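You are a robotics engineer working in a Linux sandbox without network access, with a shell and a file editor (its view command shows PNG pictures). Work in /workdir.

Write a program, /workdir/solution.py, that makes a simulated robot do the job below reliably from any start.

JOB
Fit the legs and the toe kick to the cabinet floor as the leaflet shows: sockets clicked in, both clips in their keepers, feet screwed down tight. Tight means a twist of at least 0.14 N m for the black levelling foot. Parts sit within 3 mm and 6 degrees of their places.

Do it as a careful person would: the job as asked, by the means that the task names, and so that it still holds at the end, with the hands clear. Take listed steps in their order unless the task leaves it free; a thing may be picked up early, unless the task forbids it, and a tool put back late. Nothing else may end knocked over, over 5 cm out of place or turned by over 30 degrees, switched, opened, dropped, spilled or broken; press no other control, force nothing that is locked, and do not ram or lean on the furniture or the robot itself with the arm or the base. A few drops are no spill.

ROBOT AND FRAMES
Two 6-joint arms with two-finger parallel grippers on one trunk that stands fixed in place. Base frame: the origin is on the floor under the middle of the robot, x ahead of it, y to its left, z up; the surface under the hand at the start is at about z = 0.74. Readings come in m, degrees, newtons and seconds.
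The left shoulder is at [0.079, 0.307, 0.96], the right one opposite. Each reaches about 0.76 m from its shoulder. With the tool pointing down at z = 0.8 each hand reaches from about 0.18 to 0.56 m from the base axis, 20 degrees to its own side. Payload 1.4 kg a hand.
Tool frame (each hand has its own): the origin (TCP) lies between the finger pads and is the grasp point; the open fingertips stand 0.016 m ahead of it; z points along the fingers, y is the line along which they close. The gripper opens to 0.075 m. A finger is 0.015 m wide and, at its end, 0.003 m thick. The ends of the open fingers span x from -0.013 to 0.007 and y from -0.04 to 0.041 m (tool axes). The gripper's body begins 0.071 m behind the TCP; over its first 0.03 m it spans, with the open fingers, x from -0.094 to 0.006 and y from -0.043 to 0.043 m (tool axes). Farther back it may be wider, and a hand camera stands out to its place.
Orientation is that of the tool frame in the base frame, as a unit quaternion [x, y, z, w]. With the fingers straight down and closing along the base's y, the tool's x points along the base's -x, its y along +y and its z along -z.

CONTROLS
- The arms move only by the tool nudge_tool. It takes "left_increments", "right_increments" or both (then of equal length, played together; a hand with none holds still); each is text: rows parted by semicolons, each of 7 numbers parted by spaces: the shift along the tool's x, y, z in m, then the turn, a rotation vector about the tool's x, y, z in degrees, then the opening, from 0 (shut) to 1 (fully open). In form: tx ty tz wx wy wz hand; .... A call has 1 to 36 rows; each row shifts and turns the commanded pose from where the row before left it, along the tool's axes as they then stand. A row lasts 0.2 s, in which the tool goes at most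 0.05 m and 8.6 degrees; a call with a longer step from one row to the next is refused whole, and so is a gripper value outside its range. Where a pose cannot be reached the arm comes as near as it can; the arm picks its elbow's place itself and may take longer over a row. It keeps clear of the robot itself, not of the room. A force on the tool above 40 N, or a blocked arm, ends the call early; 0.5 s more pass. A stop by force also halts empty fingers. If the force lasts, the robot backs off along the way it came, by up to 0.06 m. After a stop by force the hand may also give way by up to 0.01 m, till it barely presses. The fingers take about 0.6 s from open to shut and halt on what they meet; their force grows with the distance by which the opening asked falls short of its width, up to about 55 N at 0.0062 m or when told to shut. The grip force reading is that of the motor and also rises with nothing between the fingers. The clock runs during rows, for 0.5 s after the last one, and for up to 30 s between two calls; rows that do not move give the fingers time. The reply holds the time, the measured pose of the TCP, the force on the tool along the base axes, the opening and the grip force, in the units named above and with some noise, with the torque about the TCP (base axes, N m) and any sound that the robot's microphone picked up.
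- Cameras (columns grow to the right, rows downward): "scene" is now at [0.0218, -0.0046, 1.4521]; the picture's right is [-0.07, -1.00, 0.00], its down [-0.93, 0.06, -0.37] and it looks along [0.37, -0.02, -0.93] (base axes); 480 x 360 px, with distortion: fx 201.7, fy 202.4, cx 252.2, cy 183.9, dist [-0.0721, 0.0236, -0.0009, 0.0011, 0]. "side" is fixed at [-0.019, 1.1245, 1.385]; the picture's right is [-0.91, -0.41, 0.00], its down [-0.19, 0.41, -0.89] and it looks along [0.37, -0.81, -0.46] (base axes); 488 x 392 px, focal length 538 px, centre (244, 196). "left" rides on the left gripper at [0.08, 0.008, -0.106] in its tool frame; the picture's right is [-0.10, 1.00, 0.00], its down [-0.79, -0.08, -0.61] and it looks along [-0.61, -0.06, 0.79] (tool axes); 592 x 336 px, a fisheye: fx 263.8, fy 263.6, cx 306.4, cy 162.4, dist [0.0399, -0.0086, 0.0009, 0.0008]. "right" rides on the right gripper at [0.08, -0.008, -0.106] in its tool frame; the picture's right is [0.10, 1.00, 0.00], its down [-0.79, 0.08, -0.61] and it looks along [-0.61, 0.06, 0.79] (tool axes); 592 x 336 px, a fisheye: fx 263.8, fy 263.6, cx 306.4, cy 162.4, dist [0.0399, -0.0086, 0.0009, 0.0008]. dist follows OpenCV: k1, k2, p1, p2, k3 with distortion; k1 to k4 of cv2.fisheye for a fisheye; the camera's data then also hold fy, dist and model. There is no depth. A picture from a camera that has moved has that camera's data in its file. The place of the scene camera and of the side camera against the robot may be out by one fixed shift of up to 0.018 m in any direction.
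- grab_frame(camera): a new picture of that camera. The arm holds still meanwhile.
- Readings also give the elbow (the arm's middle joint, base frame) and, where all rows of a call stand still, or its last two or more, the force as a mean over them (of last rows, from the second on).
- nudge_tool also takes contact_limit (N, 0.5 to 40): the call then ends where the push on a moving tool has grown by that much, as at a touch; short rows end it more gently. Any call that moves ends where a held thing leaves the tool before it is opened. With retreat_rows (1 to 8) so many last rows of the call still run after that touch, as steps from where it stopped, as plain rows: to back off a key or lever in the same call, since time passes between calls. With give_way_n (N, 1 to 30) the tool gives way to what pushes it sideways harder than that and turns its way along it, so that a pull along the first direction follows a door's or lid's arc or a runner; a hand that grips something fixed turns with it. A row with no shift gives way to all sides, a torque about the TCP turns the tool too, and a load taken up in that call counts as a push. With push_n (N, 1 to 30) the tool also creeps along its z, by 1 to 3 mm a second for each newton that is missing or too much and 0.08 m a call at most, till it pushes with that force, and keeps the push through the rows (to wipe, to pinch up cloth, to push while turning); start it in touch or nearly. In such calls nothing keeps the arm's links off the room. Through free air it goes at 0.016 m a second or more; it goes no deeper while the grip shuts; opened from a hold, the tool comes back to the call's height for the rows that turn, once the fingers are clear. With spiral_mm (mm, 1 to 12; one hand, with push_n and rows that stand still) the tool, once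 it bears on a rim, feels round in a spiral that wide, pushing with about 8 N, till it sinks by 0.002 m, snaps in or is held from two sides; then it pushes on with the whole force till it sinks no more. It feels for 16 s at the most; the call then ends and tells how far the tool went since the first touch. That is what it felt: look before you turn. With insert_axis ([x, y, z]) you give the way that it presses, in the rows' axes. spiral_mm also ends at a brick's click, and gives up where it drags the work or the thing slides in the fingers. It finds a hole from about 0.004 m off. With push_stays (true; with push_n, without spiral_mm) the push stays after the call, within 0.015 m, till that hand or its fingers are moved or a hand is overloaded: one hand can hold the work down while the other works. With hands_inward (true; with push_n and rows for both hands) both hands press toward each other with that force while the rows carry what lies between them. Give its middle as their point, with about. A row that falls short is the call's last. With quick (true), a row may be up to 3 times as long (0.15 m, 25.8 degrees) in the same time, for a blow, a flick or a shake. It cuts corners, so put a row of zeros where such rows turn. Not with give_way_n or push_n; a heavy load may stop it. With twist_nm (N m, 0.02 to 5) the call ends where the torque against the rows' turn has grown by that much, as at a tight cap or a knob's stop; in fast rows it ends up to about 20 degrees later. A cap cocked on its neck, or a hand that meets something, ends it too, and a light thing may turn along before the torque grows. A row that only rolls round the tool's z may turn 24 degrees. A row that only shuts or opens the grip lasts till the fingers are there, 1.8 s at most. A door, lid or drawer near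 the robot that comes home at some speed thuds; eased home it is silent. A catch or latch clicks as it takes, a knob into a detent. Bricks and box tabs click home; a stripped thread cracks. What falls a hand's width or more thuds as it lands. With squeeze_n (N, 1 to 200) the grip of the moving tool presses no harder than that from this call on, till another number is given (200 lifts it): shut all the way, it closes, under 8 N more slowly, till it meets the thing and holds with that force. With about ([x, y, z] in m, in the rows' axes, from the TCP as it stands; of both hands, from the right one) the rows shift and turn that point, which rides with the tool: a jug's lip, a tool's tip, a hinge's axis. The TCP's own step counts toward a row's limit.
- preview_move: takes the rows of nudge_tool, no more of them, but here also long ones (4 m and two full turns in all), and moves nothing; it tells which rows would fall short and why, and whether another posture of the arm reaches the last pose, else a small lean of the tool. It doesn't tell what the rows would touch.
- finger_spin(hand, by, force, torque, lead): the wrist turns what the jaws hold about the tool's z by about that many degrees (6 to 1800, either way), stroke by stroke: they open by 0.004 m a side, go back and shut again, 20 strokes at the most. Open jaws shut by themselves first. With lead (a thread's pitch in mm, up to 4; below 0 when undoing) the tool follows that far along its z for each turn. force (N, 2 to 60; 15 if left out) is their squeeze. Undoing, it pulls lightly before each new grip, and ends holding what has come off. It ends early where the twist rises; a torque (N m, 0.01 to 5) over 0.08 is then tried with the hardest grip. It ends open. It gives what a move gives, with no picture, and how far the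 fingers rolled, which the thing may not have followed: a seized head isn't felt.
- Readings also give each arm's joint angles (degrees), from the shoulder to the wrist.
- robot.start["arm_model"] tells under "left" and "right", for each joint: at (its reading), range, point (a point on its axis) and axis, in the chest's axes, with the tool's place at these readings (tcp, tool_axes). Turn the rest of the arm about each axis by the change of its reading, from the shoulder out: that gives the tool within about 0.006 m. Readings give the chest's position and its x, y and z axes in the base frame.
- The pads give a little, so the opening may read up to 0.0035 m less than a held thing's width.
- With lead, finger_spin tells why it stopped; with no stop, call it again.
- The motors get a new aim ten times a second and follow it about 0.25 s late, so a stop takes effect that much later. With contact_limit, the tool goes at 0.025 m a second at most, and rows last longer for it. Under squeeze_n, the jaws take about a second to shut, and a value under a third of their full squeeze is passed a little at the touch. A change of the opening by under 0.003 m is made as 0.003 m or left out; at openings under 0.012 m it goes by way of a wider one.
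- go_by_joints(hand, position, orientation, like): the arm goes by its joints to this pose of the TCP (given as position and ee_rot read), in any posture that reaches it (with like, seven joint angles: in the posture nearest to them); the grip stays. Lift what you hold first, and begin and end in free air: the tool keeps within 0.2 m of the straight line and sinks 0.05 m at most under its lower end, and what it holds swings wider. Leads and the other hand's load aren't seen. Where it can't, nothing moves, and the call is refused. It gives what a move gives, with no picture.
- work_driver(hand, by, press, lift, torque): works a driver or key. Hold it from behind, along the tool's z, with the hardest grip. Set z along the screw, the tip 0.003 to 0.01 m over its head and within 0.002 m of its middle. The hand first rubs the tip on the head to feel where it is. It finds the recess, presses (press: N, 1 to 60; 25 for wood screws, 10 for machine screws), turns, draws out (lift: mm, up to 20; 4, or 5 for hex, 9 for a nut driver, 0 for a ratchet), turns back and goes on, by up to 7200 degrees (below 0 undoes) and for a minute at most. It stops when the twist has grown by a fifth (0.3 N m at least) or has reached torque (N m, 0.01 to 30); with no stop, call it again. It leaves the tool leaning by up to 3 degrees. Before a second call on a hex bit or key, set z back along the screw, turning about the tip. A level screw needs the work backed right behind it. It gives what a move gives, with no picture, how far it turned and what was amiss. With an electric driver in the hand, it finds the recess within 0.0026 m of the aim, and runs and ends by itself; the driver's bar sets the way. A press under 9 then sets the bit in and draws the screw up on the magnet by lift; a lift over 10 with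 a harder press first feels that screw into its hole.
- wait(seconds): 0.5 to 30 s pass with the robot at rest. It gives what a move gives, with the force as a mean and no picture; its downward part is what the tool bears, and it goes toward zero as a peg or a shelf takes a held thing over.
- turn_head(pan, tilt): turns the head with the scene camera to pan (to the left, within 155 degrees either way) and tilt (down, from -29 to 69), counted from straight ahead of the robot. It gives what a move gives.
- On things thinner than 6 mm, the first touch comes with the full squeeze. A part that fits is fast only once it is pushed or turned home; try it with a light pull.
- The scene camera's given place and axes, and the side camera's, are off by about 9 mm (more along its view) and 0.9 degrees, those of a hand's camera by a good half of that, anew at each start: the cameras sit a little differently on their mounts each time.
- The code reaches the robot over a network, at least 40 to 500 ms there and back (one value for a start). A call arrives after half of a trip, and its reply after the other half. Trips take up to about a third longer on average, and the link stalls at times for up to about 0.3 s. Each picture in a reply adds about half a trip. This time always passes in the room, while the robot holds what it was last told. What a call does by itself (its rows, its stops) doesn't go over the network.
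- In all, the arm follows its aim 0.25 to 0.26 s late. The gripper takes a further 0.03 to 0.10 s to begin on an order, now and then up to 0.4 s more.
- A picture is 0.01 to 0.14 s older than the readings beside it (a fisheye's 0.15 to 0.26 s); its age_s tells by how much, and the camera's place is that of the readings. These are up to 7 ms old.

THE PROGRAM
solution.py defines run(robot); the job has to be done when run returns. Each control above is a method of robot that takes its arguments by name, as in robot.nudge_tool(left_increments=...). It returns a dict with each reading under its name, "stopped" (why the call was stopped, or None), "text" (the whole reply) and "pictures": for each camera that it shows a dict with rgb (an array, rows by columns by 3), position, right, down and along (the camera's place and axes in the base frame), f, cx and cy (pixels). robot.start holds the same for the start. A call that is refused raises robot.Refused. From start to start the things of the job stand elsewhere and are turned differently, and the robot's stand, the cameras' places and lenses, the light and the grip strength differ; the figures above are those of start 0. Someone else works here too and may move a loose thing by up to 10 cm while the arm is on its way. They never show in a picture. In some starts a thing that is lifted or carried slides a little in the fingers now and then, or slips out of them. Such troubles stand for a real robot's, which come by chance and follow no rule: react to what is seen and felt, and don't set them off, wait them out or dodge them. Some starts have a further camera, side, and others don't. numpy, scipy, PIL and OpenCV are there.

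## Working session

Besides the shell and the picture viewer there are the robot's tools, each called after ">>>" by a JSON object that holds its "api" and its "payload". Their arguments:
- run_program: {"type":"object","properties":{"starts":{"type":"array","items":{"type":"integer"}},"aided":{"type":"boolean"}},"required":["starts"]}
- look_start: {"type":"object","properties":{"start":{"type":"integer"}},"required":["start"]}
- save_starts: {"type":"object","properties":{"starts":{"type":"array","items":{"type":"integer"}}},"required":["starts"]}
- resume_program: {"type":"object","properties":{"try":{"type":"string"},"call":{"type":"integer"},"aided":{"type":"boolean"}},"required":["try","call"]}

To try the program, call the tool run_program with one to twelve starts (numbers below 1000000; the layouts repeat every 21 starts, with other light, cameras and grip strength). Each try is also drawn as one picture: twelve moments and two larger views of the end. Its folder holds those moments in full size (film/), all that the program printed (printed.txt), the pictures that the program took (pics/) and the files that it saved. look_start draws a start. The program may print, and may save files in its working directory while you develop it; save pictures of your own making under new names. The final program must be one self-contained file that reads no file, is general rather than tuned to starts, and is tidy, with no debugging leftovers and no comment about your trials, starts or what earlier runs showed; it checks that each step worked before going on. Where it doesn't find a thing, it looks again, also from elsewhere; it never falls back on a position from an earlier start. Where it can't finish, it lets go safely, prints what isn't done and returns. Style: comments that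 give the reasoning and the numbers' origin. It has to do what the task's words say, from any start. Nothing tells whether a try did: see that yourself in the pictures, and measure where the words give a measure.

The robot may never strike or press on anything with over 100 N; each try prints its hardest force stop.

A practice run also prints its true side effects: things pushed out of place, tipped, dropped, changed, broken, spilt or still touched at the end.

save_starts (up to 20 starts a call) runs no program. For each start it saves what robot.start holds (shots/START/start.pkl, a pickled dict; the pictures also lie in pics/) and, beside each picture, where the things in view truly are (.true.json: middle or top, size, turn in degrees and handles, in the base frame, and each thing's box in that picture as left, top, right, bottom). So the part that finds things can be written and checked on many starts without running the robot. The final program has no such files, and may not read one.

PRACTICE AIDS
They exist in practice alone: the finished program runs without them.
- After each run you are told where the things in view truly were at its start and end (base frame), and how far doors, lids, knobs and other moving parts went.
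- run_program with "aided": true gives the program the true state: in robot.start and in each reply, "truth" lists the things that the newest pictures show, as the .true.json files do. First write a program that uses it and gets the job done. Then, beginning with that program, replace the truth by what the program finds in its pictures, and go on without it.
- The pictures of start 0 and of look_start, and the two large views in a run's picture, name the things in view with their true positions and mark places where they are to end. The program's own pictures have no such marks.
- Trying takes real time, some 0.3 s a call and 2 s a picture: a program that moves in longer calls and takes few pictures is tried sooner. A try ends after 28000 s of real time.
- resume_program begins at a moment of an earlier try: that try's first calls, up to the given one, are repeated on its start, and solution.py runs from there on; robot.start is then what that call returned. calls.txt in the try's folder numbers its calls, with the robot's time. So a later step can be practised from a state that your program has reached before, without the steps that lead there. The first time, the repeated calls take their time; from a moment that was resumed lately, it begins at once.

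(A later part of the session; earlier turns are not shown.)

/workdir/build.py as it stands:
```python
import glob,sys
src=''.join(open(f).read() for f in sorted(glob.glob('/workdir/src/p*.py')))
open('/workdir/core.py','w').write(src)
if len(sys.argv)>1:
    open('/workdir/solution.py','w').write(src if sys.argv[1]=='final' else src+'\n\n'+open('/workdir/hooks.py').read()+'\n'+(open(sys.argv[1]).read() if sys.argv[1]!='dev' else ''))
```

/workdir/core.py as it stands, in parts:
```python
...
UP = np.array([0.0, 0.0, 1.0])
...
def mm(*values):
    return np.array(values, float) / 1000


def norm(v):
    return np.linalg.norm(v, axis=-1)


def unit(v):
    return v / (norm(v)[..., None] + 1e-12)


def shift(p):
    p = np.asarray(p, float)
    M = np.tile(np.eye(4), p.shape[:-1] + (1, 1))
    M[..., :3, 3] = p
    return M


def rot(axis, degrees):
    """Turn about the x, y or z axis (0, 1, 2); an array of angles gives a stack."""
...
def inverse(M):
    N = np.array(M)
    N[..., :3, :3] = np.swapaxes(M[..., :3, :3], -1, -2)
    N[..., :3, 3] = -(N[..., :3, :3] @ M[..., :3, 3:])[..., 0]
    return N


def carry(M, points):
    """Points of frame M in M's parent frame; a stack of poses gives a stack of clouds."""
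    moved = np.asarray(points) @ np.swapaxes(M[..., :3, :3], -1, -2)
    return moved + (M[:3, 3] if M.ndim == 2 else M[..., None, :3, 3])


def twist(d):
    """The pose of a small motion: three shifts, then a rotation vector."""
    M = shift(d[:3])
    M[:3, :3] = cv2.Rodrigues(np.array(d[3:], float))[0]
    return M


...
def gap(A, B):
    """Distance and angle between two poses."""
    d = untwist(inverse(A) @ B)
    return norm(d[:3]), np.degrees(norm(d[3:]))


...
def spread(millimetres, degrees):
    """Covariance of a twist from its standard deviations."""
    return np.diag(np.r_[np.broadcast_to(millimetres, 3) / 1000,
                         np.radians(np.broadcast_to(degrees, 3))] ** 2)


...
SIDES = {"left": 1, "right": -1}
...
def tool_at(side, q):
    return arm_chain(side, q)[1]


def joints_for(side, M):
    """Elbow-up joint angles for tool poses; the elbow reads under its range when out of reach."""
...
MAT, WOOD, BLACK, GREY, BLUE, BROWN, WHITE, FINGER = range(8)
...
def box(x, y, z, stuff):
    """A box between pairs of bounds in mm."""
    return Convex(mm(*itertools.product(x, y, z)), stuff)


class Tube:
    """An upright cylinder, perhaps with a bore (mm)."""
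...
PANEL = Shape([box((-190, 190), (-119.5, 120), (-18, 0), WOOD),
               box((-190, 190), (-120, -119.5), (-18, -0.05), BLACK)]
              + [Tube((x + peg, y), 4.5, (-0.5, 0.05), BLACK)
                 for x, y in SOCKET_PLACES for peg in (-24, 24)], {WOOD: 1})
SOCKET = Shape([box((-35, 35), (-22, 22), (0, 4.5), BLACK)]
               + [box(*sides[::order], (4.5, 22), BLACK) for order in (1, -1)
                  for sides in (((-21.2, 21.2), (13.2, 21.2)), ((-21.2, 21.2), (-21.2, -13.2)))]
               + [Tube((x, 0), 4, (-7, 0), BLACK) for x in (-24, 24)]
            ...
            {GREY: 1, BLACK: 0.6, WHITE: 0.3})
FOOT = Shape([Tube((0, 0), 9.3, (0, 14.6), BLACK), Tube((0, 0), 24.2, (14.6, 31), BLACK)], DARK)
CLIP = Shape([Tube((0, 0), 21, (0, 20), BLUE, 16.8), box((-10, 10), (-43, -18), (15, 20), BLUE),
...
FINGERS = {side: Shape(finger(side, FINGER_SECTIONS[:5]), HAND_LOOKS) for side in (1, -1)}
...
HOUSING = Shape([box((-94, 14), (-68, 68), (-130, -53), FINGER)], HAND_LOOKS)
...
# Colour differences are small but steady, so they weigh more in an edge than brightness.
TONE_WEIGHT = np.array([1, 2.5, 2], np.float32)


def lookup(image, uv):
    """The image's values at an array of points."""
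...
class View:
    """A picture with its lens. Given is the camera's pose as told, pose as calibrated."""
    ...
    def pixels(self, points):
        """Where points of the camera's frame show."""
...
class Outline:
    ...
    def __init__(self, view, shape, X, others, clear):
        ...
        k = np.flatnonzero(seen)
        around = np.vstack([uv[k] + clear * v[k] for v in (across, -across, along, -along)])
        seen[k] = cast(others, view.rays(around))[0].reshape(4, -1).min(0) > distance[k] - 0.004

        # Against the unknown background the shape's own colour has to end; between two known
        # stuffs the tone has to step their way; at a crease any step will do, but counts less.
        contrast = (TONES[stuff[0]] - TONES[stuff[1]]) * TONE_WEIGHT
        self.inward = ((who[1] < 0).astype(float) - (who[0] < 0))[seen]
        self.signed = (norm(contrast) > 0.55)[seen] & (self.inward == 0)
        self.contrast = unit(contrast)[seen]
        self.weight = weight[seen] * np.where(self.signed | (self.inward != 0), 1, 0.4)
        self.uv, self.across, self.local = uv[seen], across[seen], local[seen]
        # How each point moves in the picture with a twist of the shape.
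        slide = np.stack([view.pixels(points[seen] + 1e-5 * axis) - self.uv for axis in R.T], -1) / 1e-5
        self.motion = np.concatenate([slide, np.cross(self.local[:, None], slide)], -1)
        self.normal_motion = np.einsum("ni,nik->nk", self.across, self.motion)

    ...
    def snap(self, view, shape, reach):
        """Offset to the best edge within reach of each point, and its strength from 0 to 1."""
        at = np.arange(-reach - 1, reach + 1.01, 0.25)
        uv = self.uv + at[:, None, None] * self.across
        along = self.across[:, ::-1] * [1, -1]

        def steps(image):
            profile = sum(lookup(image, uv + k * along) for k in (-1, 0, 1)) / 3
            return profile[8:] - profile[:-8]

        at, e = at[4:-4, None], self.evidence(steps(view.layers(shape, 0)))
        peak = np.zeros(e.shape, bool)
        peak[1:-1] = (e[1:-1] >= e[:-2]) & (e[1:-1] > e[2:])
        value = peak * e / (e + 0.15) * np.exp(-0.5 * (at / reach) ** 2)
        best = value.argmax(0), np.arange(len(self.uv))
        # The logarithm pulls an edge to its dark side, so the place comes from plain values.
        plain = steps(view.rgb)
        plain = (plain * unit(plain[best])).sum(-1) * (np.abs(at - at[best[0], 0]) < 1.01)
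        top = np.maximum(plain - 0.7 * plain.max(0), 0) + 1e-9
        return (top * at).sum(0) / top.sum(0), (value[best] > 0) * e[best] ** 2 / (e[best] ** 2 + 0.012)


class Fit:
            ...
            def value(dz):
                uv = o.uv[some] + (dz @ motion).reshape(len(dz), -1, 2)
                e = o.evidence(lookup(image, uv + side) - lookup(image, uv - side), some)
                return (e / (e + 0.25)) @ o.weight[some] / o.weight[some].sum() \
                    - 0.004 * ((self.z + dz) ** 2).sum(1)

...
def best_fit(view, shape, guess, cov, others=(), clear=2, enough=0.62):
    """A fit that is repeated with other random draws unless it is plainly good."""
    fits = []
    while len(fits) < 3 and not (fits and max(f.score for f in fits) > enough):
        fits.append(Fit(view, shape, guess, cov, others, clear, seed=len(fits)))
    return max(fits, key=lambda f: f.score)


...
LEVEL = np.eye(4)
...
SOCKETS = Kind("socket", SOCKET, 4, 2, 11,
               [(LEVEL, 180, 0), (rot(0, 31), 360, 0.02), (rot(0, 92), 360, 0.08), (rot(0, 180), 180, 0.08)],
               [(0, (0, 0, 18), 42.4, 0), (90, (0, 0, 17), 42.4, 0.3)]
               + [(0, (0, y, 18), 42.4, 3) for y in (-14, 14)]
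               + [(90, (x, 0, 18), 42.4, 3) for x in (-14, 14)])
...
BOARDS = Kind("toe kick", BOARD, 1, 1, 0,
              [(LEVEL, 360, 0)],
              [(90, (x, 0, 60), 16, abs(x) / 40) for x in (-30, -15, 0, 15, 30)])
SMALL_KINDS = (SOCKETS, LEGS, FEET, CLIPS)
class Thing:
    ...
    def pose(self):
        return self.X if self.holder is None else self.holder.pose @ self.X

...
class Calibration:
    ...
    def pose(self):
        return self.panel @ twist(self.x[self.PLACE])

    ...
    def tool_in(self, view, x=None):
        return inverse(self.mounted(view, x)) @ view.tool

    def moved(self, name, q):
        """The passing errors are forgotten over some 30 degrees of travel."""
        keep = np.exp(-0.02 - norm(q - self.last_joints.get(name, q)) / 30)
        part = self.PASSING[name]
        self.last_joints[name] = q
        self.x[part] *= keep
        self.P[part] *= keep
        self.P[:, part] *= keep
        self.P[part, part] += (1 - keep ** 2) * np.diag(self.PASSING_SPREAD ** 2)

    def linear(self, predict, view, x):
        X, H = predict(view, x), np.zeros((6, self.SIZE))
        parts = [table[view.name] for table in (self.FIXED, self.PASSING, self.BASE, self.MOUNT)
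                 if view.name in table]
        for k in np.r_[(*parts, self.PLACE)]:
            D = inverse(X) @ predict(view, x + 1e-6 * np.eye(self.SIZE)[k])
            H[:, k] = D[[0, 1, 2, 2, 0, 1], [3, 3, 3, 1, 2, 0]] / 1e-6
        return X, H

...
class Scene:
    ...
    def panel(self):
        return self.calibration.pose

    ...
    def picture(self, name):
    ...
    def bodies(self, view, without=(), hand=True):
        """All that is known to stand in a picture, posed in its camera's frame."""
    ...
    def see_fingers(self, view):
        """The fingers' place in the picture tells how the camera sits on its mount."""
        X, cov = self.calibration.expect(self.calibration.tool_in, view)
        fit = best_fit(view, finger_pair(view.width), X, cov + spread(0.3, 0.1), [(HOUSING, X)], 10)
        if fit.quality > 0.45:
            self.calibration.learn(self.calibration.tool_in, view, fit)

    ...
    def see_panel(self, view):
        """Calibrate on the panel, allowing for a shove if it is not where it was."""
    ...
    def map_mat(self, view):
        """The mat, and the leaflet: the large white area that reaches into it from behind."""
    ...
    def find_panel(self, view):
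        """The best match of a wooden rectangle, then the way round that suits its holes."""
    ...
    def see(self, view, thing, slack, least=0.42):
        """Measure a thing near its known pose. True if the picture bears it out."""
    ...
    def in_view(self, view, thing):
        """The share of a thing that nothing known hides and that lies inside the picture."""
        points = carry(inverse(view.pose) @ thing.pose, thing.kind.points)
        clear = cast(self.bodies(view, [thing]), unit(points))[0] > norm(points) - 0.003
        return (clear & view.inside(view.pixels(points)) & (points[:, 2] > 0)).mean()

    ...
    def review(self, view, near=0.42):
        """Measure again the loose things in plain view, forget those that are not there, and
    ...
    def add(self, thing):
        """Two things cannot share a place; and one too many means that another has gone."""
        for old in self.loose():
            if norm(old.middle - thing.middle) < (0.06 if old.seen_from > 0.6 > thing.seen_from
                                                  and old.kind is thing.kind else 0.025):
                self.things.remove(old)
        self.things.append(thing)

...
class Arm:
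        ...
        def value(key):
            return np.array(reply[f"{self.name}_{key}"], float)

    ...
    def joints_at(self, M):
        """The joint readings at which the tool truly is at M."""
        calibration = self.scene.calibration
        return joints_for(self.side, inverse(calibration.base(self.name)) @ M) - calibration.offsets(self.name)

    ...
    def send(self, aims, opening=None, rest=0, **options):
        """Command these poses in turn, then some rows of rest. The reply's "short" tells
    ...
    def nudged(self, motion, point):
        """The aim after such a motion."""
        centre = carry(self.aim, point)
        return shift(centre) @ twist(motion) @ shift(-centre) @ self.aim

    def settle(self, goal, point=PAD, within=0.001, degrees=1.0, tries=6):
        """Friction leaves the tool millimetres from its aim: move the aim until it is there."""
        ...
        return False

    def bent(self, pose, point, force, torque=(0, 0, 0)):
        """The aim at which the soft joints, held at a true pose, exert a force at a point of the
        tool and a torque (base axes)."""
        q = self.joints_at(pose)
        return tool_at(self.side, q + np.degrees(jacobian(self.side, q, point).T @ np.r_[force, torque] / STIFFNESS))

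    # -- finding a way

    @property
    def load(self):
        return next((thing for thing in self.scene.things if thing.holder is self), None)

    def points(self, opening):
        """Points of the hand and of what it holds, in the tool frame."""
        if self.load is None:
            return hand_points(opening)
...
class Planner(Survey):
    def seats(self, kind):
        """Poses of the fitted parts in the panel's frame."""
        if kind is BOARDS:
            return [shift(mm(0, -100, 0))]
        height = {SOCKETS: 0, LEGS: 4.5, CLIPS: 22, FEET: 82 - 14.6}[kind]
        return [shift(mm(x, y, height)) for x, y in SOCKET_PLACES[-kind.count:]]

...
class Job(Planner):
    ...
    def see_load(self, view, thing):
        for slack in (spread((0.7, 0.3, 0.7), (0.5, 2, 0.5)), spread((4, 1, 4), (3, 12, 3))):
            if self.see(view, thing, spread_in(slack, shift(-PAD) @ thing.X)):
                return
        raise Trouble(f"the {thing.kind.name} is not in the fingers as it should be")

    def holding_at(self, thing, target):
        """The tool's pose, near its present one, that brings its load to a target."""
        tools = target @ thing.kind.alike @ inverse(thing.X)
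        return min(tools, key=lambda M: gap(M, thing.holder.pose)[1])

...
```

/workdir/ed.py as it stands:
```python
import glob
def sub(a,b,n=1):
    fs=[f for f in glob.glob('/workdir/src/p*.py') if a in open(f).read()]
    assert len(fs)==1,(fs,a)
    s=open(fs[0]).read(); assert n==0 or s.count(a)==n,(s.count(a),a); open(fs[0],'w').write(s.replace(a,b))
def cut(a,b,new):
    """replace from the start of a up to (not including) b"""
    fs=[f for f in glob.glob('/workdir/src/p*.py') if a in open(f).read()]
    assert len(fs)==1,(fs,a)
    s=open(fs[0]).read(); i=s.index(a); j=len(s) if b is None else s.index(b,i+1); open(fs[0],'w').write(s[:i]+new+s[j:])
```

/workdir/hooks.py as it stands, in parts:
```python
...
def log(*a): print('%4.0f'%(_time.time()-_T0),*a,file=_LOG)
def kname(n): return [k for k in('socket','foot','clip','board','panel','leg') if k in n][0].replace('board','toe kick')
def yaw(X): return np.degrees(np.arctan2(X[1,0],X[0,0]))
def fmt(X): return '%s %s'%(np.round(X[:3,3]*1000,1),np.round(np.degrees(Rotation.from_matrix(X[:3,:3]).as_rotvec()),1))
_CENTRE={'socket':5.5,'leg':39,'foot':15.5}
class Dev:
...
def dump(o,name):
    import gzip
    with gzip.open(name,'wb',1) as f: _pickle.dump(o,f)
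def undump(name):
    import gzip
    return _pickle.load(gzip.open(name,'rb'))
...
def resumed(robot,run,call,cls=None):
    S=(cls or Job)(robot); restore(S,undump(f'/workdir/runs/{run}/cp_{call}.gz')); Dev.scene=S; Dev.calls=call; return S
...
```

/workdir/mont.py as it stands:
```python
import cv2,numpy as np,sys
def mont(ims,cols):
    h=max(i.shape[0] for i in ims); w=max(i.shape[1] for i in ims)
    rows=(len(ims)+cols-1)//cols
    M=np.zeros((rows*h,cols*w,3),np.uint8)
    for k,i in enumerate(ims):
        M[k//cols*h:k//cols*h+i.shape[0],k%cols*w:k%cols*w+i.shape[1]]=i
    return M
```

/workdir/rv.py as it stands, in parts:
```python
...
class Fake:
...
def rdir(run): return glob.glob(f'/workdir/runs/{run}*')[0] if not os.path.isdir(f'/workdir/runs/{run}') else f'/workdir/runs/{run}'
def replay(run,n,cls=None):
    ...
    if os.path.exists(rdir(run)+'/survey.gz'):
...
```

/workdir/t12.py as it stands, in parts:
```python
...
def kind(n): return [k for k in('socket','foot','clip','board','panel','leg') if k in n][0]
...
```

```bash
cd /workdir && cat > b2.py <<'E'
import os; os.environ['OMP_NUM_THREADS']='1'
from core import *
import pickle
np.set_printoptions(precision=2,suppress=True,linewidth=200)
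D=pickle.load(open('tmp/b1.pkl','rb'))
class V: pixels=View.pixels; fisheye=True
names=['f%','asp%','cx','cy','k1','bias_out','bias_hole','hx','hy0','hy1','peg']
def res(d,p,t):
    v=V(); v.focal=d['f']*(1+p[0]/100)*[1,1+p[1]/100]; v.centre=d['c']+p[2:4]; v.dist=d['k']+[p[4]/100,0,0,0]
    L=d['local'].copy(); hole=(np.abs(L[:,0])<0.17)&(np.abs(L[:,1])<0.1)
    L[hole,0]+=np.sign(L[hole,0])*(p[7]+p[10]*np.sign(np.abs(L[hole,0])-0.13))/1000; L[hole,1]+=np.where(L[hole,1]>0,p[8],p[9])/1000
    uv=v.pixels(carry(d['X']@twist(t),L))
    return ((d['uv']-uv)*d['across']).sum(1)+p[5]*d['inward']+p[6]*d['sign']*hole
for free in ([5,6],[0,5,6],[0,1,2,3,4,5,6],list(range(11))):
  print([names[k] for k in free])
  for key,dd in D.items():
    p=np.zeros(11); T=np.zeros((len(dd),6))
    for it in range(4):
        A=np.eye(len(free))*1e-3; b=np.zeros(len(free)); keep=[]; rs=[]
        for d,t in zip(dd,T):
            r=res(d,p,t); w=d['w']/(1+(r/0.5)**2)**2; rs.append((w@r**2,w.sum()))
            Jp=np.stack([(res(d,p+1e-3*np.eye(11)[k],t)-r)/1e-3 for k in free],1); Jt=np.stack([(res(d,p,t+1e-6*np.eye(6)[k])-r)/1e-6 for k in range(6)],1)
            Hi=np.linalg.inv(Jt.T@(Jt*w[:,None])+np.eye(6)*1e-3); B=Jt.T@(Jp*w[:,None]); g=Jt.T@(w*r)
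            A+=Jp.T@(Jp*w[:,None])-B.T@Hi@B; b+=Jp.T@(w*r)-B.T@Hi@g; keep.append((Hi,B,g))
        dp=-np.linalg.solve(A,b); p[free]+=dp
        for t,(Hi,B,g) in zip(T,keep): t-=Hi@(g+B@dp)
    rs=np.sum(rs,0); dz=np.mean([inverse(d['X']@twist(t))[2,3]/inverse(d['X'])[2,3]-1 for d,t in zip(dd,T)])*100
    print('  ',key,'rms%.3f'%np.sqrt(rs[0]/rs[1]),p[free],'height%+.2f%%'%dz)
E
time python3 b2.py
```

```text
['bias_out', 'bias_hole']
   (0, 'left') rms0.144 [-0.24 -0.13] height-0.12%
   (0, 'right') rms0.157 [-0.28  0.07] height-0.20%
   (3, 'left') rms0.137 [-0.23 -0.19] height-0.10%
   (3, 'right') rms0.142 [-0.27 -0.18] height-0.14%
   (14, 'left') rms0.130 [-0.17 -0.1 ] height-0.07%
   (14, 'right') rms0.142 [-0.12 -0.14] height-0.14%
   ('012_start8', 'left') rms0.120 [-0.17  0.14] height-0.10%
   ('012_start8', 'right') rms0.137 [-0.22 -0.11] height+0.01%
   ('012_start3', 'left') rms0.132 [-0.2  -0.19] height-0.09%
   ('012_start3', 'right') rms0.140 [-0.37 -0.23] height+0.18%
['f%', 'bias_out', 'bias_hole']
   (0, 'left') rms0.144 [ 0.03 -0.25 -0.13] height-0.09%
   (0, 'right') rms0.157 [-0.07 -0.28  0.07] height-0.26%
   (3, 'left') rms0.137 [ 0.21 -0.24 -0.19] height+0.08%
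   (3, 'right') rms0.141 [ 0.32 -0.29 -0.17] height+0.13%
   (14, 'left') rms0.128 [ 0.45 -0.19 -0.1 ] height+0.32%
   (14, 'right') rms0.141 [ 0.34 -0.15 -0.14] height+0.14%
   ('012_start8', 'left') rms0.118 [-0.52 -0.17  0.14] height-0.62%
   ('012_start8', 'right') rms0.136 [ 0.21 -0.23 -0.11] height+0.18%
   ('012_start3', 'left') rms0.131 [-0.17 -0.2  -0.19] height-0.25%
   ('012_start3', 'right') rms0.138 [ 0.32 -0.39 -0.23] height+0.16%
['f%', 'asp%', 'cx', 'cy', 'k1', 'bias_out', 'bias_hole']
   (0, 'left') rms0.142 [-0.39 -0.58  0.25  0.09  0.06 -0.17 -0.13] height-0.01%
   (0, 'right') rms0.156 [-0.19 -0.54 -1.63  2.54  0.38 -0.29  0.07] height+0.42%
   (3, 'left') rms0.135 [ 0.66  0.06  0.41  1.48 -0.21 -0.26 -0.2 ] height+0.46%
   (3, 'right') rms0.138 [ 0.49 -0.23 -0.13  1.99 -0.38 -0.28 -0.17] height+0.40%
   (14, 'left') rms0.126 [ 0.73 -0.07 -0.49  2.38 -0.09 -0.19 -0.1 ] height+0.81%
   (14, 'right') rms0.138 [ 0.03 -0.67 -0.28  1.84  0.21 -0.07 -0.14] height+0.67%
   ('012_start8', 'left') rms0.118 [ 0.75  0.57  1.16  1.49 -0.49 -0.18  0.14] height+0.18%
   ('012_start8', 'right') rms0.134 [ 0.77  0.06 -2.53  1.2  -0.1  -0.25 -0.12] height+0.59%
   ('012_start3', 'left') rms0.129 [-0.28 -0.34  1.34  0.37 -0.04 -0.19 -0.19] height-0.19%
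   ('012_start3', 'right') rms0.138 [ 0.06 -0.35 -0.83  1.69  0.38 -0.4  -0.22] height+0.15%
['f%', 'asp%', 'cx', 'cy', 'k1', 'bias_out', 'bias_hole', 'hx', 'hy0', 'hy1', 'peg']
   (0, 'left') rms0.137 [-0.04 -0.33 -0.09  0.4  -0.15 -0.25 -0.15 -0.28 -0.56  0.27 -0.03] height+0.04%
   (0, 'right') rms0.148 [-0.19 -0.57 -1.07  2.    0.25 -0.37  0.07 -0.57 -0.73  0.47 -0.11] height+0.32%
   (3, 'left') rms0.127 [ 0.77  0.13  0.11  1.15 -0.37 -0.32 -0.19 -0.29 -0.51  0.21 -0.05] height+0.35%
   (3, 'right') rms0.134 [ 0.54 -0.22  0.29  2.18 -0.45 -0.31 -0.17 -0.26 -0.36  0.22 -0.  ] height+0.41%
   (14, 'left') rms0.122 [ 0.7   0.12  0.08  1.74 -0.35 -0.23 -0.09 -0.34 -0.01  0.41 -0.03] height+0.44%
   (14, 'right') rms0.137 [ 0.13 -0.57 -0.3   1.83  0.1  -0.1  -0.14 -0.03 -0.05  0.15  0.01] height+0.60%
   ('012_start8', 'left') rms0.093 [-0.42  0.15 -0.6  -0.88 -0.32 -0.26  0.15 -0.72 -0.81  0.26 -0.15] height-0.78%
   ('012_start8', 'right') rms0.129 [ 0.85  0.08 -2.55  1.41 -0.08 -0.3  -0.1  -0.32 -0.48  0.24 -0.11] height+0.58%
   ('012_start3', 'left') rms0.122 [ 0.09 -0.03  1.23  0.41 -0.24 -0.28 -0.18 -0.32 -0.42  0.24 -0.07] height-0.11%
   ('012_start3', 'right') rms0.131 [ 0.1  -0.34 -0.94  1.77  0.41 -0.47 -0.2  -0.57 -0.57  0.13 -0.2 ] height+0.10%
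real	0m5.372s
user	0m5.145s
sys	0m0.124s
```

```bash
cd /workdir && for r in runs/0{09,10,11,12,13}*; do echo $r $(ls $r/v*.gz 2>/dev/null | wc -l); done; cat > b3.py <<'E'
# collect (picture, calibrated pose, things) for bias studies
from rv import *
import rv,pickle
rv.log=lambda *a:None
out=[]
for run in sorted(glob.glob('runs/01[12]*')):
    run=run[5:]
    for g in sorted(glob.glob(rdir(run)+'/v*.gz')):
        n=int(g[-6:-3])
        try: S,v=replay(run,n)
        except Exception as e: print(run,n,e); break
        if v.name not in SIDES or not S.see_panel(v) or Dev.last.quality<0.65 or Dev.last.support<150: continue
        for t in S.things:
            if t.kind is BOARDS or norm(t.middle-v.pose[:3,3])>0.33 or (t.holder is None and S.in_view(v,t)<0.8): continue
            if S.see(v,t,spread(3,4),0.5):
                u=min(Dev.truth,key=lambda u:norm(u['centre']-t.middle))
                if kname(u['name'])==t.kind.name and norm(u['centre']-t.middle)<0.03: out.append((run,n,S.things.index(t),t.kind.name,t.holder is not None,u,t.pose))
pickle.dump(out,open('tmp/b3.pkl','wb')); print(len(out))
E
time python3 b3.py
```

```text
runs/009_start3 0
runs/009_start5 0
runs/009_start8 0
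runs/010_start2 14
runs/010_start3 11
runs/011_start0 13
runs/011_start12 13
runs/011_start14 13
runs/011_start2 14
runs/011_start5 13
runs/012_start3 32
runs/012_start8 19
runs/013_start8 1
011_start0 1 could not broadcast input array from shape (0,) into shape (3,)
011_start12 1 could not broadcast input array from shape (0,) into shape (3,)
011_start14 1 could not broadcast input array from shape (0,) into shape (3,)
011_start2 1 could not broadcast input array from shape (0,) into shape (3,)
011_start5 1 could not broadcast input array from shape (0,) into shape (3,)
51
real	0m15.075s
user	0m14.546s
sys	0m0.383s
```

```bash
cd /workdir && cat rs.py; cat > b3.py <<'E'
# collect (picture, calibrated pose, things) for bias studies
from rv import *
import rv,pickle
from cam import load
rv.log=lambda *a:None
out=[]
def collect(tag,S,v,pic):
    for t in S.things:
        if t.kind is BOARDS or t.holder is not None or norm(t.middle-v.pose[:3,3])>0.33 or S.in_view(v,t)<0.8: continue
        if S.see(v,t,spread(3,4),0.5) and Dev.truth:
            u=min(Dev.truth,key=lambda u:norm(u['centre']-t.middle))
            if kname(u['name'])==t.kind.name and norm(u['centre']-t.middle)<0.03: out.append(dict(tag=tag,pic=pic,mat=v.mat,pose=v.pose,kind=t.kind.name,u=u,X=t.pose,panel=S.panel,others=[(sh is PANEL,X) for sh,X in S.bodies(v,[t]) if sh is PANEL],tool=S.calibration.tool_in(v),width=v.width))
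for run in ('012_start3','012_start8'):
    for g in sorted(glob.glob(rdir(run)+'/v*.gz')):
        n=int(g[-6:-3]); S,v=replay(run,n)
        if v.name not in SIDES or not S.see_panel(v) or Dev.last.quality<0.65 or Dev.last.support<150: continue
        collect(run,S,v,S.robot.pic)
for run in sorted(glob.glob('runs/011*')):
    f=Fake(); S=Planner(f); Dev.scene=S
    for g in sorted(glob.glob(run+'/v*.gz')):
        d=undump(g); f.pic=d['pic']; Dev.truth=d['truth']
        for n,a in d['state']['arms'].items(): S.arms[n].__dict__.update(a)
        v=S.picture(d['name']); n=int(g[-6:-3])
        if n==1: S.map_mat(v); S.find_panel(v); head=v; continue
        if n<8: S.see_fingers(v)
        ok=S.see_panel(v) and Dev.last.quality>0.65 and Dev.last.support>150
        if n>=8:
            S.review(v)
            if ok: collect(run,S,v,f.pic)
pickle.dump(out,open('tmp/b3.pkl','wb')); print(len(out))
E
time python3 b3.py
```

```text
from rv import *
import rv
if not os.environ.get('V'): rv.log=lambda *a:None
for run in sys.argv[1:]:
    fs=sorted(glob.glob(rdir(run)+'/v*.gz')); f=Fake(); S=Planner(f); Dev.scene=S; rv._ST=int(rdir(run).split('start')[-1]); tr=truth0()
    def pic(i):
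        d=undump(fs[i]); f.pic=d['pic']; Dev.truth=tr
        for n,a in d['state']['arms'].items(): S.arms[n].__dict__.update(a)
        rv.log('picture',i+1); return S.picture(d['name'])
    v=pic(0); S.map_mat(v); S.find_panel(v); S.map_fixtures(v)
    for i in range(1,7): w=pic(i); S.see_fingers(w); S.see_panel(w)
    v.pose=S.calibration.camera(v); S.map_mat(v); S.find(v,(BOARDS,),2); S.find(v,SMALL_KINDS,2); S.map_fixtures(v)
    cv2.imwrite('tmp/h_%d.png'%rv._ST,draw(v,S.bodies(v))[100:560])
    for i in range(7,len(fs)): w=pic(i); S.see_panel(w); S.review(w)
    print(run,panel_versus(S,tr),len(S.things),'; '.join(versus(t,tr) for t in S.things))
    dump(state(S),rdir(run)+'/survey.gz')
53
real	1m8.745s
user	1m7.182s
sys	0m0.733s
```

```bash
cd /workdir && cat > b4.py <<'E'
import os; os.environ['OMP_NUM_THREADS']='1'
from core import *
import core,pickle,sys
np.set_printoptions(precision=2,suppress=True,linewidth=200)
D=pickle.load(open('tmp/b3.pkl','rb')); K={k.name:k for k in SMALL_KINDS}
def run(gamma=1,show=False):
  R={}
  for d in D:
    v=View(d['pic'],d['mat']); v.pose=d['pose']; k=K[d['kind']]
    v.rgb=(255*(v.rgb/255)**gamma).astype(np.float32)
    others=[(HOUSING,d['tool'])]+[(FINGERS[s],d['tool']@shift([0,s*d['width']/2,0])) for s in FINGERS]+[(PANEL,X) for _,X in d['others']]
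    f=best_fit(v,k.shape,inverse(v.pose)@d['X'],spread(3,4),others,3); X=v.pose@f.X
    if d['u']['tilt']>1 and d['kind']!='socket': continue
    zc={'socket':5.5,'leg':39,'foot':15.5,'clip':10}[d['kind']]; c=carry(X,[0,-0.011*(d['kind']=='clip'),zc/1000])
    zt=d['u']['centre'][2]; zt={0.756:0.7565 if d['u']['tilt']<2 else 0.756,0.757:0.7565,0.755:0.7555}.get(zt,zt); h=v.pose[2,3]-zt
    R.setdefault(d['kind'],[]).append((norm(c-v.pose[:3,3]),(zt-c[2])/h*100,f.quality,d['u']['tilt'],zt))
  for k,r in R.items():
    r=np.array(r); print(gamma,k,len(r),'d%.2f'%r[:,0].mean(),'too far %.2f%% +-%.2f'%(np.median(r[:,1]),r[:,1].std()),'q%.3f'%r[:,2].mean())
    if show: print(r[np.argsort(r[:,0])].T)
if __name__=='__main__': run(1,True); run(2.2)
E
time python3 b4.py
```

```text
1 socket 19 d0.26 too far 1.31% +-0.73 q0.754
[[ 0.17  0.18  0.19  0.24  0.24  0.25  0.26  0.26  0.26  0.26  0.27  0.27  0.28  0.28  0.29  0.3   0.31  0.33  0.33]
 [ 0.08  0.83  1.03  0.84  1.59  1.55  2.07  2.68  1.24  1.69  0.46  1.04  0.63  0.35  2.12  1.31  2.16  2.51  2.03]
 [ 0.81  0.78  0.74  0.75  0.7   0.77  0.81  0.72  0.72  0.8   0.83  0.67  0.84  0.76  0.71  0.76  0.66  0.76  0.74]
 [31.    0.    0.    0.    0.    0.    0.    0.    3.    0.    0.   31.    0.   31.    0.    0.    0.    0.    0.  ]
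 [ 0.76  0.76  0.76  0.76  0.76  0.76  0.76  0.76  0.76  0.76  0.76  0.76  0.76  0.76  0.76  0.76  0.76  0.76  0.76]]
1 leg 17 d0.27 too far 0.92% +-0.65 q0.732
[[ 0.19  0.19  0.25  0.26  0.26  0.27  0.27  0.27  0.27  0.28  0.29  0.29  0.3   0.3   0.3   0.31  0.32]
 [ 0.35 -0.79  0.67  0.1   1.18  1.13 -0.01  1.09  1.34  1.35  1.03  1.02  0.49  0.92  1.28  0.61 -0.67]
 [ 0.73  0.75  0.8   0.65  0.75  0.76  0.8   0.74  0.75  0.74  0.69  0.79  0.69  0.59  0.68  0.81  0.72]
 [ 0.    0.    0.    0.    0.    0.    0.    0.    0.    0.    0.    0.    0.    0.    0.    0.    0.  ]
 [ 0.78  0.78  0.78  0.78  0.78  0.78  0.78  0.78  0.78  0.78  0.78  0.78  0.78  0.78  0.78  0.78  0.78]]
1 foot 10 d0.30 too far 2.11% +-0.95 q0.853
[[0.28 0.28 0.29 0.29 0.3  0.3  0.31 0.32 0.32 0.32]
 [0.57 0.52 0.57 2.36 2.75 1.49 2.87 2.7  2.86 1.86]
 [0.88 0.9  0.9  0.88 0.78 0.77 0.82 0.88 0.83 0.9 ]
 [0.   0.   0.   0.   0.   0.   0.   0.   0.   0.  ]
 [0.76 0.76 0.76 0.76 0.76 0.76 0.76 0.76 0.76 0.76]]
1 clip 5 d0.28 too far 0.46% +-0.39 q0.812
[[ 0.22  0.28  0.29  0.3   0.31]
 [ 0.46 -0.37  0.62  0.28  0.76]
 [ 0.83  0.88  0.72  0.81  0.82]
 [ 0.    0.    0.    0.    0.  ]
 [ 0.75  0.75  0.75  0.75  0.75]]
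2.2 socket 19 d0.26 too far 0.95% +-0.70 q0.749
2.2 leg 17 d0.27 too far 0.79% +-0.68 q0.720
2.2 foot 10 d0.30 too far 1.65% +-0.90 q0.850
2.2 clip 5 d0.28 too far 0.58% +-0.40 q0.811
real	0m8.178s
user	0m7.870s
sys	0m0.232s
```

```bash
cd /workdir && python3 - <<'E'
from ed import *
sub('''        self.signed = (norm(contrast) > 0.55)[seen] & (self.inward == 0)
''','''        self.own = ((who[0] == 0).astype(float) - (who[1] == 0))[seen]
        self.signed = (norm(contrast) > 0.55)[seen] & (self.inward == 0)
''')
sub('''        return (top * at).sum(0) / top.sum(0), (value[best] > 0) * e[best] ** 2 / (e[best] ** 2 + 0.012)''',
'''        offset = (top * at).sum(0) / top.sum(0) - ROUNDED * self.own
        return offset, (value[best] > 0) * e[best] ** 2 / (e[best] ** 2 + 0.012)''')
sub('''TONE_WEIGHT = np.array([1, 2.5, 2], np.float32)
''','''TONE_WEIGHT = np.array([1, 2.5, 2], np.float32)
# Blur and rounded edges make every part look smaller by so many pixels all round.
ROUNDED = 0.25
''')
E
python3 build.py; cat > b5.py <<'E'
from b4 import *
for r in (0.2,0.35): core.ROUNDED=r; print(r); run(1)
import rv
rv.log=lambda *a:None
for r in (0,0.2,0.35):
  rv.ROUNDED=r; print(r)
  for run_ in ('012_start8','012_start3','013_start8'):
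    for g in sorted(rv.glob.glob(rv.rdir(run_)+'/v*.gz')):
        n=int(g[-6:-3]); d=rv.undump(g)
        if not any(t[4] in SIDES for t in d['state']['things']): continue
        S,v=rv.replay(run_,n); S.see_panel(v); S.see_panel(v); t=S.arms[v.name].load; t.cov=spread(3,3)
        ok=S.see(v,t,spread(1,1)); u=min(rv.Dev.truth,key=lambda u:norm(u['centre']-t.middle)); P=[u for u in rv.Dev.truth if 'panel' in u['name']][0]
        c=carry(t.pose,[0,0,rv._CENTRE[t.kind.name]/1000]); ray=unit(c-v.pose[:3,3])
        print('  ',run_,n,t.kind.name,ok,'q%.2f'%rv.Dev.last.quality,((c-S.panel[:3,3])-(np.array(u['centre'])-P['centre']-[0,0,.009]))*1000,ray,u['centre'][2],'yaw%.1f'%(rv.yaw(S.panel)-P['yaw']))
E
python3 b5.py
```

```text
0.2
1 socket 19 d0.26 too far 0.65% +-0.68 q0.752
1 leg 17 d0.27 too far 0.67% +-0.65 q0.729
1 foot 10 d0.30 too far 1.44% +-0.90 q0.853
1 clip 5 d0.28 too far -0.08% +-0.41 q0.802
0.35
1 socket 19 d0.26 too far 0.21% +-0.64 q0.746
1 leg 17 d0.27 too far 0.29% +-0.66 q0.724
1 foot 10 d0.30 too far 0.95% +-0.87 q0.851
1 clip 5 d0.28 too far -0.53% +-0.42 q0.784
0
   012_start8 15 socket True q0.66 [ 1.4  1.1 -1.6] [ 0.6  0.1 -0.8] 0.799 yaw-0.6
   012_start8 16 socket True q0.67 [ 1.7  1.2 -1.7] [ 0.6  0.1 -0.8] 0.784 yaw-0.6
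   012_start8 17 socket True q0.69 [ 1.5  0.6 -1.3] [ 0.5  0.1 -0.9] 0.774 yaw-0.6
   012_start3 14 socket True q0.70 [ 1.4 -0.  -1. ] [ 0.7  0.  -0.7] 0.8 yaw-0.1
   012_start3 15 socket True q0.70 [1. 0. 0.] [ 0.8  0.  -0.6] 0.781 yaw-0.1
   012_start3 16 socket True q0.68 [ 2.2  2.4 -1.7] [ 0.8  0.  -0.6] 0.775 yaw-0.1
   012_start3 19 socket True q0.69 [ 2.   0.4 -1. ] [ 0.5  0.1 -0.9] 0.796 yaw-0.0
   012_start3 20 socket True q0.72 [ 1.5  0.2 -0.5] [ 0.5  0.  -0.9] 0.781 yaw-0.0
   012_start3 21 socket True q0.70 [ 1.8  0.7 -1.5] [ 0.5  0.1 -0.9] 0.775 yaw-0.0
   012_start3 24 leg True q0.81 [-0.2 -0.  -2.3] [-0.4  0.3 -0.9] 0.839 yaw-0.0
   012_start3 25 leg True q0.84 [-0.1 -0.4 -1.9] [-0.3  0.3 -0.9] 0.827 yaw-0.0
   012_start3 26 leg True q0.79 [-0.5 -0.3 -3.3] [-0.3  0.3 -0.9] 0.804 yaw-0.0
   012_start3 29 leg True q0.77 [ 0.9  0.7 -0.6] [ 0.5  0.4 -0.8] 0.839 yaw-0.0
   012_start3 30 leg True q0.80 [ 1.2  0.9 -0.7] [ 0.5  0.3 -0.8] 0.828 yaw-0.0
   012_start3 31 leg True q0.80 [ 1.7  0.7 -1.8] [ 0.5  0.3 -0.8] 0.814 yaw-0.0
   013_start8 1 socket True q0.67 [ 2.7 -1.9 -9.6] [ 0.5  0.1 -0.8] 0.774 yaw-0.6
0.2
   012_start8 15 socket True q0.68 [ 1.1  1.2 -1.4] [ 0.6  0.1 -0.8] 0.799 yaw-0.6
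   012_start8 16 socket True q0.67 [ 1.4  1.2 -1.4] [ 0.6  0.1 -0.8] 0.784 yaw-0.6
   012_start8 17 socket True q0.69 [ 1.2  0.6 -1. ] [ 0.5  0.1 -0.9] 0.774 yaw-0.6
   012_start3 14 socket True q0.69 [ 1.3  0.1 -1.1] [ 0.7  0.  -0.7] 0.8 yaw-0.1
   012_start3 15 socket True q0.69 [0.7 0.1 0.1] [ 0.8  0.  -0.6] 0.781 yaw-0.1
   012_start3 16 socket True q0.67 [ 1.8  2.4 -1.5] [ 0.8  0.  -0.6] 0.775 yaw-0.1
   012_start3 19 socket True q0.70 [ 1.7  0.5 -0.7] [ 0.5  0.1 -0.9] 0.796 yaw-0.0
   012_start3 20 socket True q0.72 [ 1.2  0.3 -0.2] [ 0.5  0.  -0.9] 0.781 yaw-0.0
   012_start3 21 socket True q0.71 [ 1.5  0.7 -1.2] [ 0.5  0.  -0.9] 0.775 yaw-0.0
   012_start3 24 leg True q0.82 [-0.  -0.1 -2.1] [-0.4  0.3 -0.9] 0.839 yaw-0.0
   012_start3 25 leg True q0.84 [ 0.1 -0.5 -1.7] [-0.3  0.3 -0.9] 0.827 yaw-0.0
   012_start3 26 leg True q0.79 [-0.4 -0.3 -3.1] [-0.3  0.3 -0.9] 0.804 yaw-0.0
   012_start3 29 leg True q0.77 [ 0.6  0.6 -0.5] [ 0.5  0.4 -0.8] 0.839 yaw-0.0
   012_start3 30 leg True q0.79 [ 0.9  0.8 -0.6] [ 0.5  0.3 -0.8] 0.828 yaw-0.0
   012_start3 31 leg True q0.79 [ 1.4  0.6 -1.7] [ 0.5  0.3 -0.8] 0.814 yaw-0.0
   013_start8 1 socket True q0.68 [ 2.3 -1.9 -9. ] [ 0.5  0.1 -0.8] 0.774 yaw-0.6
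0.35
   012_start8 15 socket True q0.67 [ 0.9  1.2 -1.2] [ 0.6  0.1 -0.8] 0.799 yaw-0.6
   012_start8 16 socket True q0.67 [ 1.3  1.3 -1.2] [ 0.6  0.1 -0.8] 0.784 yaw-0.6
   012_start8 17 socket True q0.69 [ 1.   0.6 -0.8] [ 0.5  0.1 -0.9] 0.774 yaw-0.6
   012_start3 14 socket True q0.70 [ 1.1  0.2 -1. ] [ 0.7  0.  -0.7] 0.8 yaw-0.1
   012_start3 15 socket True q0.70 [0.5 0.1 0.2] [ 0.8  0.  -0.6] 0.781 yaw-0.1
   012_start3 16 socket True q0.68 [ 1.5  2.4 -1.3] [ 0.8  0.  -0.6] 0.775 yaw-0.1
   012_start3 19 socket True q0.71 [ 1.5  0.5 -0.5] [ 0.5  0.1 -0.9] 0.796 yaw-0.0
   012_start3 20 socket True q0.72 [ 1.   0.3 -0. ] [ 0.5  0.  -0.9] 0.781 yaw-0.0
   012_start3 21 socket True q0.71 [ 1.3  0.7 -0.9] [ 0.5  0.  -0.9] 0.775 yaw-0.0
   012_start3 24 leg True q0.82 [ 0.1 -0.1 -1.9] [-0.4  0.3 -0.9] 0.839 yaw-0.0
   012_start3 25 leg True q0.83 [ 0.2 -0.5 -1.5] [-0.3  0.3 -0.9] 0.827 yaw-0.1
   012_start3 26 leg True q0.79 [-0.2 -0.3 -2.9] [-0.3  0.3 -0.9] 0.804 yaw-0.0
   012_start3 29 leg True q0.76 [ 0.4  0.5 -0.4] [ 0.5  0.4 -0.8] 0.839 yaw-0.0
   012_start3 30 leg True q0.79 [ 0.7  0.8 -0.5] [ 0.5  0.3 -0.8] 0.828 yaw-0.0
   012_start3 31 leg True q0.79 [ 1.2  0.6 -1.5] [ 0.5  0.3 -0.8] 0.814 yaw-0.0
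   013_start8 1 socket True q0.68 [ 2.1 -1.9 -8.6] [ 0.5  0.1 -0.8] 0.774 yaw-0.6
```

```bash
cd /workdir && python3 - <<'E'
from ed import *
sub("ROUNDED = 0.25","ROUNDED = 0.35")
sub("box((-35, 35), (-22, 22), (0, 4.5), BLACK)","box((-34.8, 34.8), (-21.8, 21.8), (0, 4.5), BLACK)")
sub("(((-21.2, 21.2), (13.2, 21.2)), ((-21.2, 21.2), (-21.2, -13.2)))","(((-21, 21), (13.2, 21)), ((-21, 21), (-21, -13.2)))")
sub("Tube((0, 0), 24.2, (14.6, 31), BLACK)","Tube((0, 0), 24, (14.6, 31), BLACK)")
sub('''    # -- finding a way
''','''    def work(self, start, point, moves, **options):
        """Work against something, beginning from the present aim, which stands for the true pose
        start. Each move is a true pose, a force at a point of the tool, and perhaps a torque."""
        drag = joints_for(self.side, self.aim) - self.joints_at(start)
        aims = [tool_at(self.side, joints_for(self.side, self.bent(pose, point, *loads)) + drag)
                for pose, *loads in moves]
        return self.send(aims, rest=1, **options)

    # -- finding a way
''')
sub('''        self.last_joints[name] = q
''','''        self.last_joints[name] = q
''')
sub('''    def linear(self, predict, view, x):''','''    def strained(self, name):
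        """Under load the joints give way behind their sensors, by up to a degree."""
        self.P[self.PASSING[name], self.PASSING[name]] += np.diag((5 * self.PASSING_SPREAD) ** 2)

    def linear(self, predict, view, x):''')
E
cat >> hooks.py <<'E'
def true_in(t,seat):
    P=[u for u in Dev.truth if 'panel' in u['name']]; 
    if not P or not Dev.truth: return 'no truth'
    P=P[0]; u=min(Dev.truth,key=lambda u:norm(u['centre']-t.middle)); S=Dev.scene
    F=shift(np.add(P['centre'],[0,0,.009]))@rot(2,np.clip((yaw(S.panel)-P['yaw']+180)%360-180,-.5,.5)+P['yaw'])@seat
    c={'socket':(0,0,5.5),'leg':(0,0,39),'foot':(0,0,15.5),'clip':(0,-11,10),'toe kick':(0,6,42.5)}[t.kind.name]; per=360/len(t.kind.alike)
    return 'TRUE %s y%.0f t%d'%(carry(inverse(F),u['centre'])*1000-c,(u['yaw']-yaw(F)+per/2)%per-per/2,u['tilt'])
def rel(t,seat):
    S=Dev.scene; X=min(inverse(S.panel@seat)@t.pose@t.kind.alike,key=lambda X:gap(X,LEVEL)[1]); return fmt(X)+' '+true_in(t,seat)
E
cat > e4.py <<'E'
@guarded
def run(robot):
    S=resumed(robot,*{8:('012_start8',53),3:('012_start3',46)}[_ST]); A=S.arms['right']; t=A.load
    seat=min(S.seats(SOCKETS),key=lambda X:norm((S.panel@X)[:3,3]-t.middle))
    def look(tag,strain=False):
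        if strain: S.calibration.strained(A.name)
        v=S.picture(A.name); S.see_panel(v); S.see_load(v,t); log('>>',tag,rel(t,seat),'F',A.force)
    for dx,dy in ((0,0),(2.5,0),(0,2.5),(0,-2.5),(-2,2),(0,4),(4,0)):
        look('pre'); pt=t.X[:3,3]
        goal=S.holding_at(t,S.panel@seat@shift(mm(dx,dy,0))); top=shift(0.013*UP)@goal
        A.settle(shift(0.016*UP)@goal,pt,0.001,tries=3); A.settle(top,pt,0.0006,tries=6); look('hover %g %g'%(dx,dy)); aim=A.aim
        c=carry(goal,pt); turn=lambda a,h: shift(c+h*UP)@rot(2,a)@shift(-c)@goal
        A.work(top,pt,[(turn(0,h),-F*UP) for h,F in((0.011,0),(0.009,2),(0.009,4),(0.009,4))]); look('plain',1)
        A.work(turn(0,0.009+0*-0.002),pt,[(turn(a,0.009),-0*UP) for a in(3,5,0,-3,-5,0,3,5,0,-3,-5,0,3,0,-3,0,1.5,0)]); look('wiggled',1)
        A.send([A.nudged(np.r_[0,0,0.004,0,0,0],pt),aim,shift(0.004*UP)@aim],rest=1)
E
python3 build.py e4.py
```

```text
(no output)
```

>>> {"api": "resume_program", "payload": {"try": "012_start8", "call": 53, "aided": true}}

```text
start 8: the program ran to its end; ended at 239 s after 90 calls; force stops 0; side effects: plinth socket1 is still touched; picture: runs/014_start8/film.png
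truly, at the start (base frame, m): cabinet floor panel middle [0.403, 0.046, 0.749], turned -87.0 degrees; grey cabinet leg middle [0.653, 0.304, 0.779], turned 82.0 degrees; grey cabinet leg middle [0.483, 0.287, 0.779], turned 0.0 degrees; grey cabinet leg middle [0.315, -0.308, 0.779], turned -42.0 degrees; grey cabinet leg middle [0.583, -0.434, 0.779], turned -74.0 degrees; blue toe kick clip middle [0.476, 0.552, 0.75], turned -121.0 degrees; blue toe kick clip middle [0.653, -0.281, 0.75], turned -158.0 degrees; brown toe kick board middle [0.207, 0.035, 0.782], turned 92.0 degrees; black leg socket middle [0.344, -0.399, 0.756], turned -43.0 degrees; black levelling foot middle [0.408, 0.413, 0.76], turned -31.0 degrees; black leg socket middle [0.38, -0.235, 0.759], turned -90.0 degrees; black levelling foot middle [0.565, 0.298, 0.755], turned 109.0 degrees; black leg socket middle [0.235, -0.357, 0.756], turned -167.0 degrees; black levelling foot middle [0.293, 0.301, 0.755], turned -144.0 degrees; black leg socket middle [0.493, -0.409, 0.756], turned 3.0 degrees; black levelling foot middle [0.581, 0.148, 0.755], turned 26.0 degrees
truly, at the end (base frame, m): cabinet floor panel middle [0.403, 0.046, 0.749], turned -87.0 degrees; grey cabinet leg middle [0.653, 0.304, 0.779], turned 82.0 degrees; grey cabinet leg middle [0.483, 0.287, 0.779], turned 0.0 degrees; grey cabinet leg middle [0.315, -0.308, 0.779], turned -42.0 degrees; grey cabinet leg middle [0.583, -0.434, 0.779], turned -74.0 degrees; blue toe kick clip middle [0.476, 0.552, 0.75], turned -121.0 degrees; blue toe kick clip middle [0.653, -0.281, 0.75], turned -158.0 degrees; brown toe kick board middle [0.207, 0.035, 0.782], turned 92.0 degrees; black leg socket middle [0.344, -0.399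, 0.756], turned -43.0 degrees; black levelling foot middle [0.408, 0.413, 0.76], turned -31.0 degrees; black leg socket middle [0.364, -0.091, 0.775], turned -87.0 degrees; black levelling foot middle [0.565, 0.298, 0.755], turned 109.0 degrees; black leg socket middle [0.235, -0.357, 0.756], turned -167.0 degrees; black levelling foot middle [0.293, 0.301, 0.755], turned -144.0 degrees; black leg socket middle [0.493, -0.409, 0.756], turned 3.0 degrees; black levelling foot middle [0.581, 0.148, 0.755], turned 26.0 degrees
```

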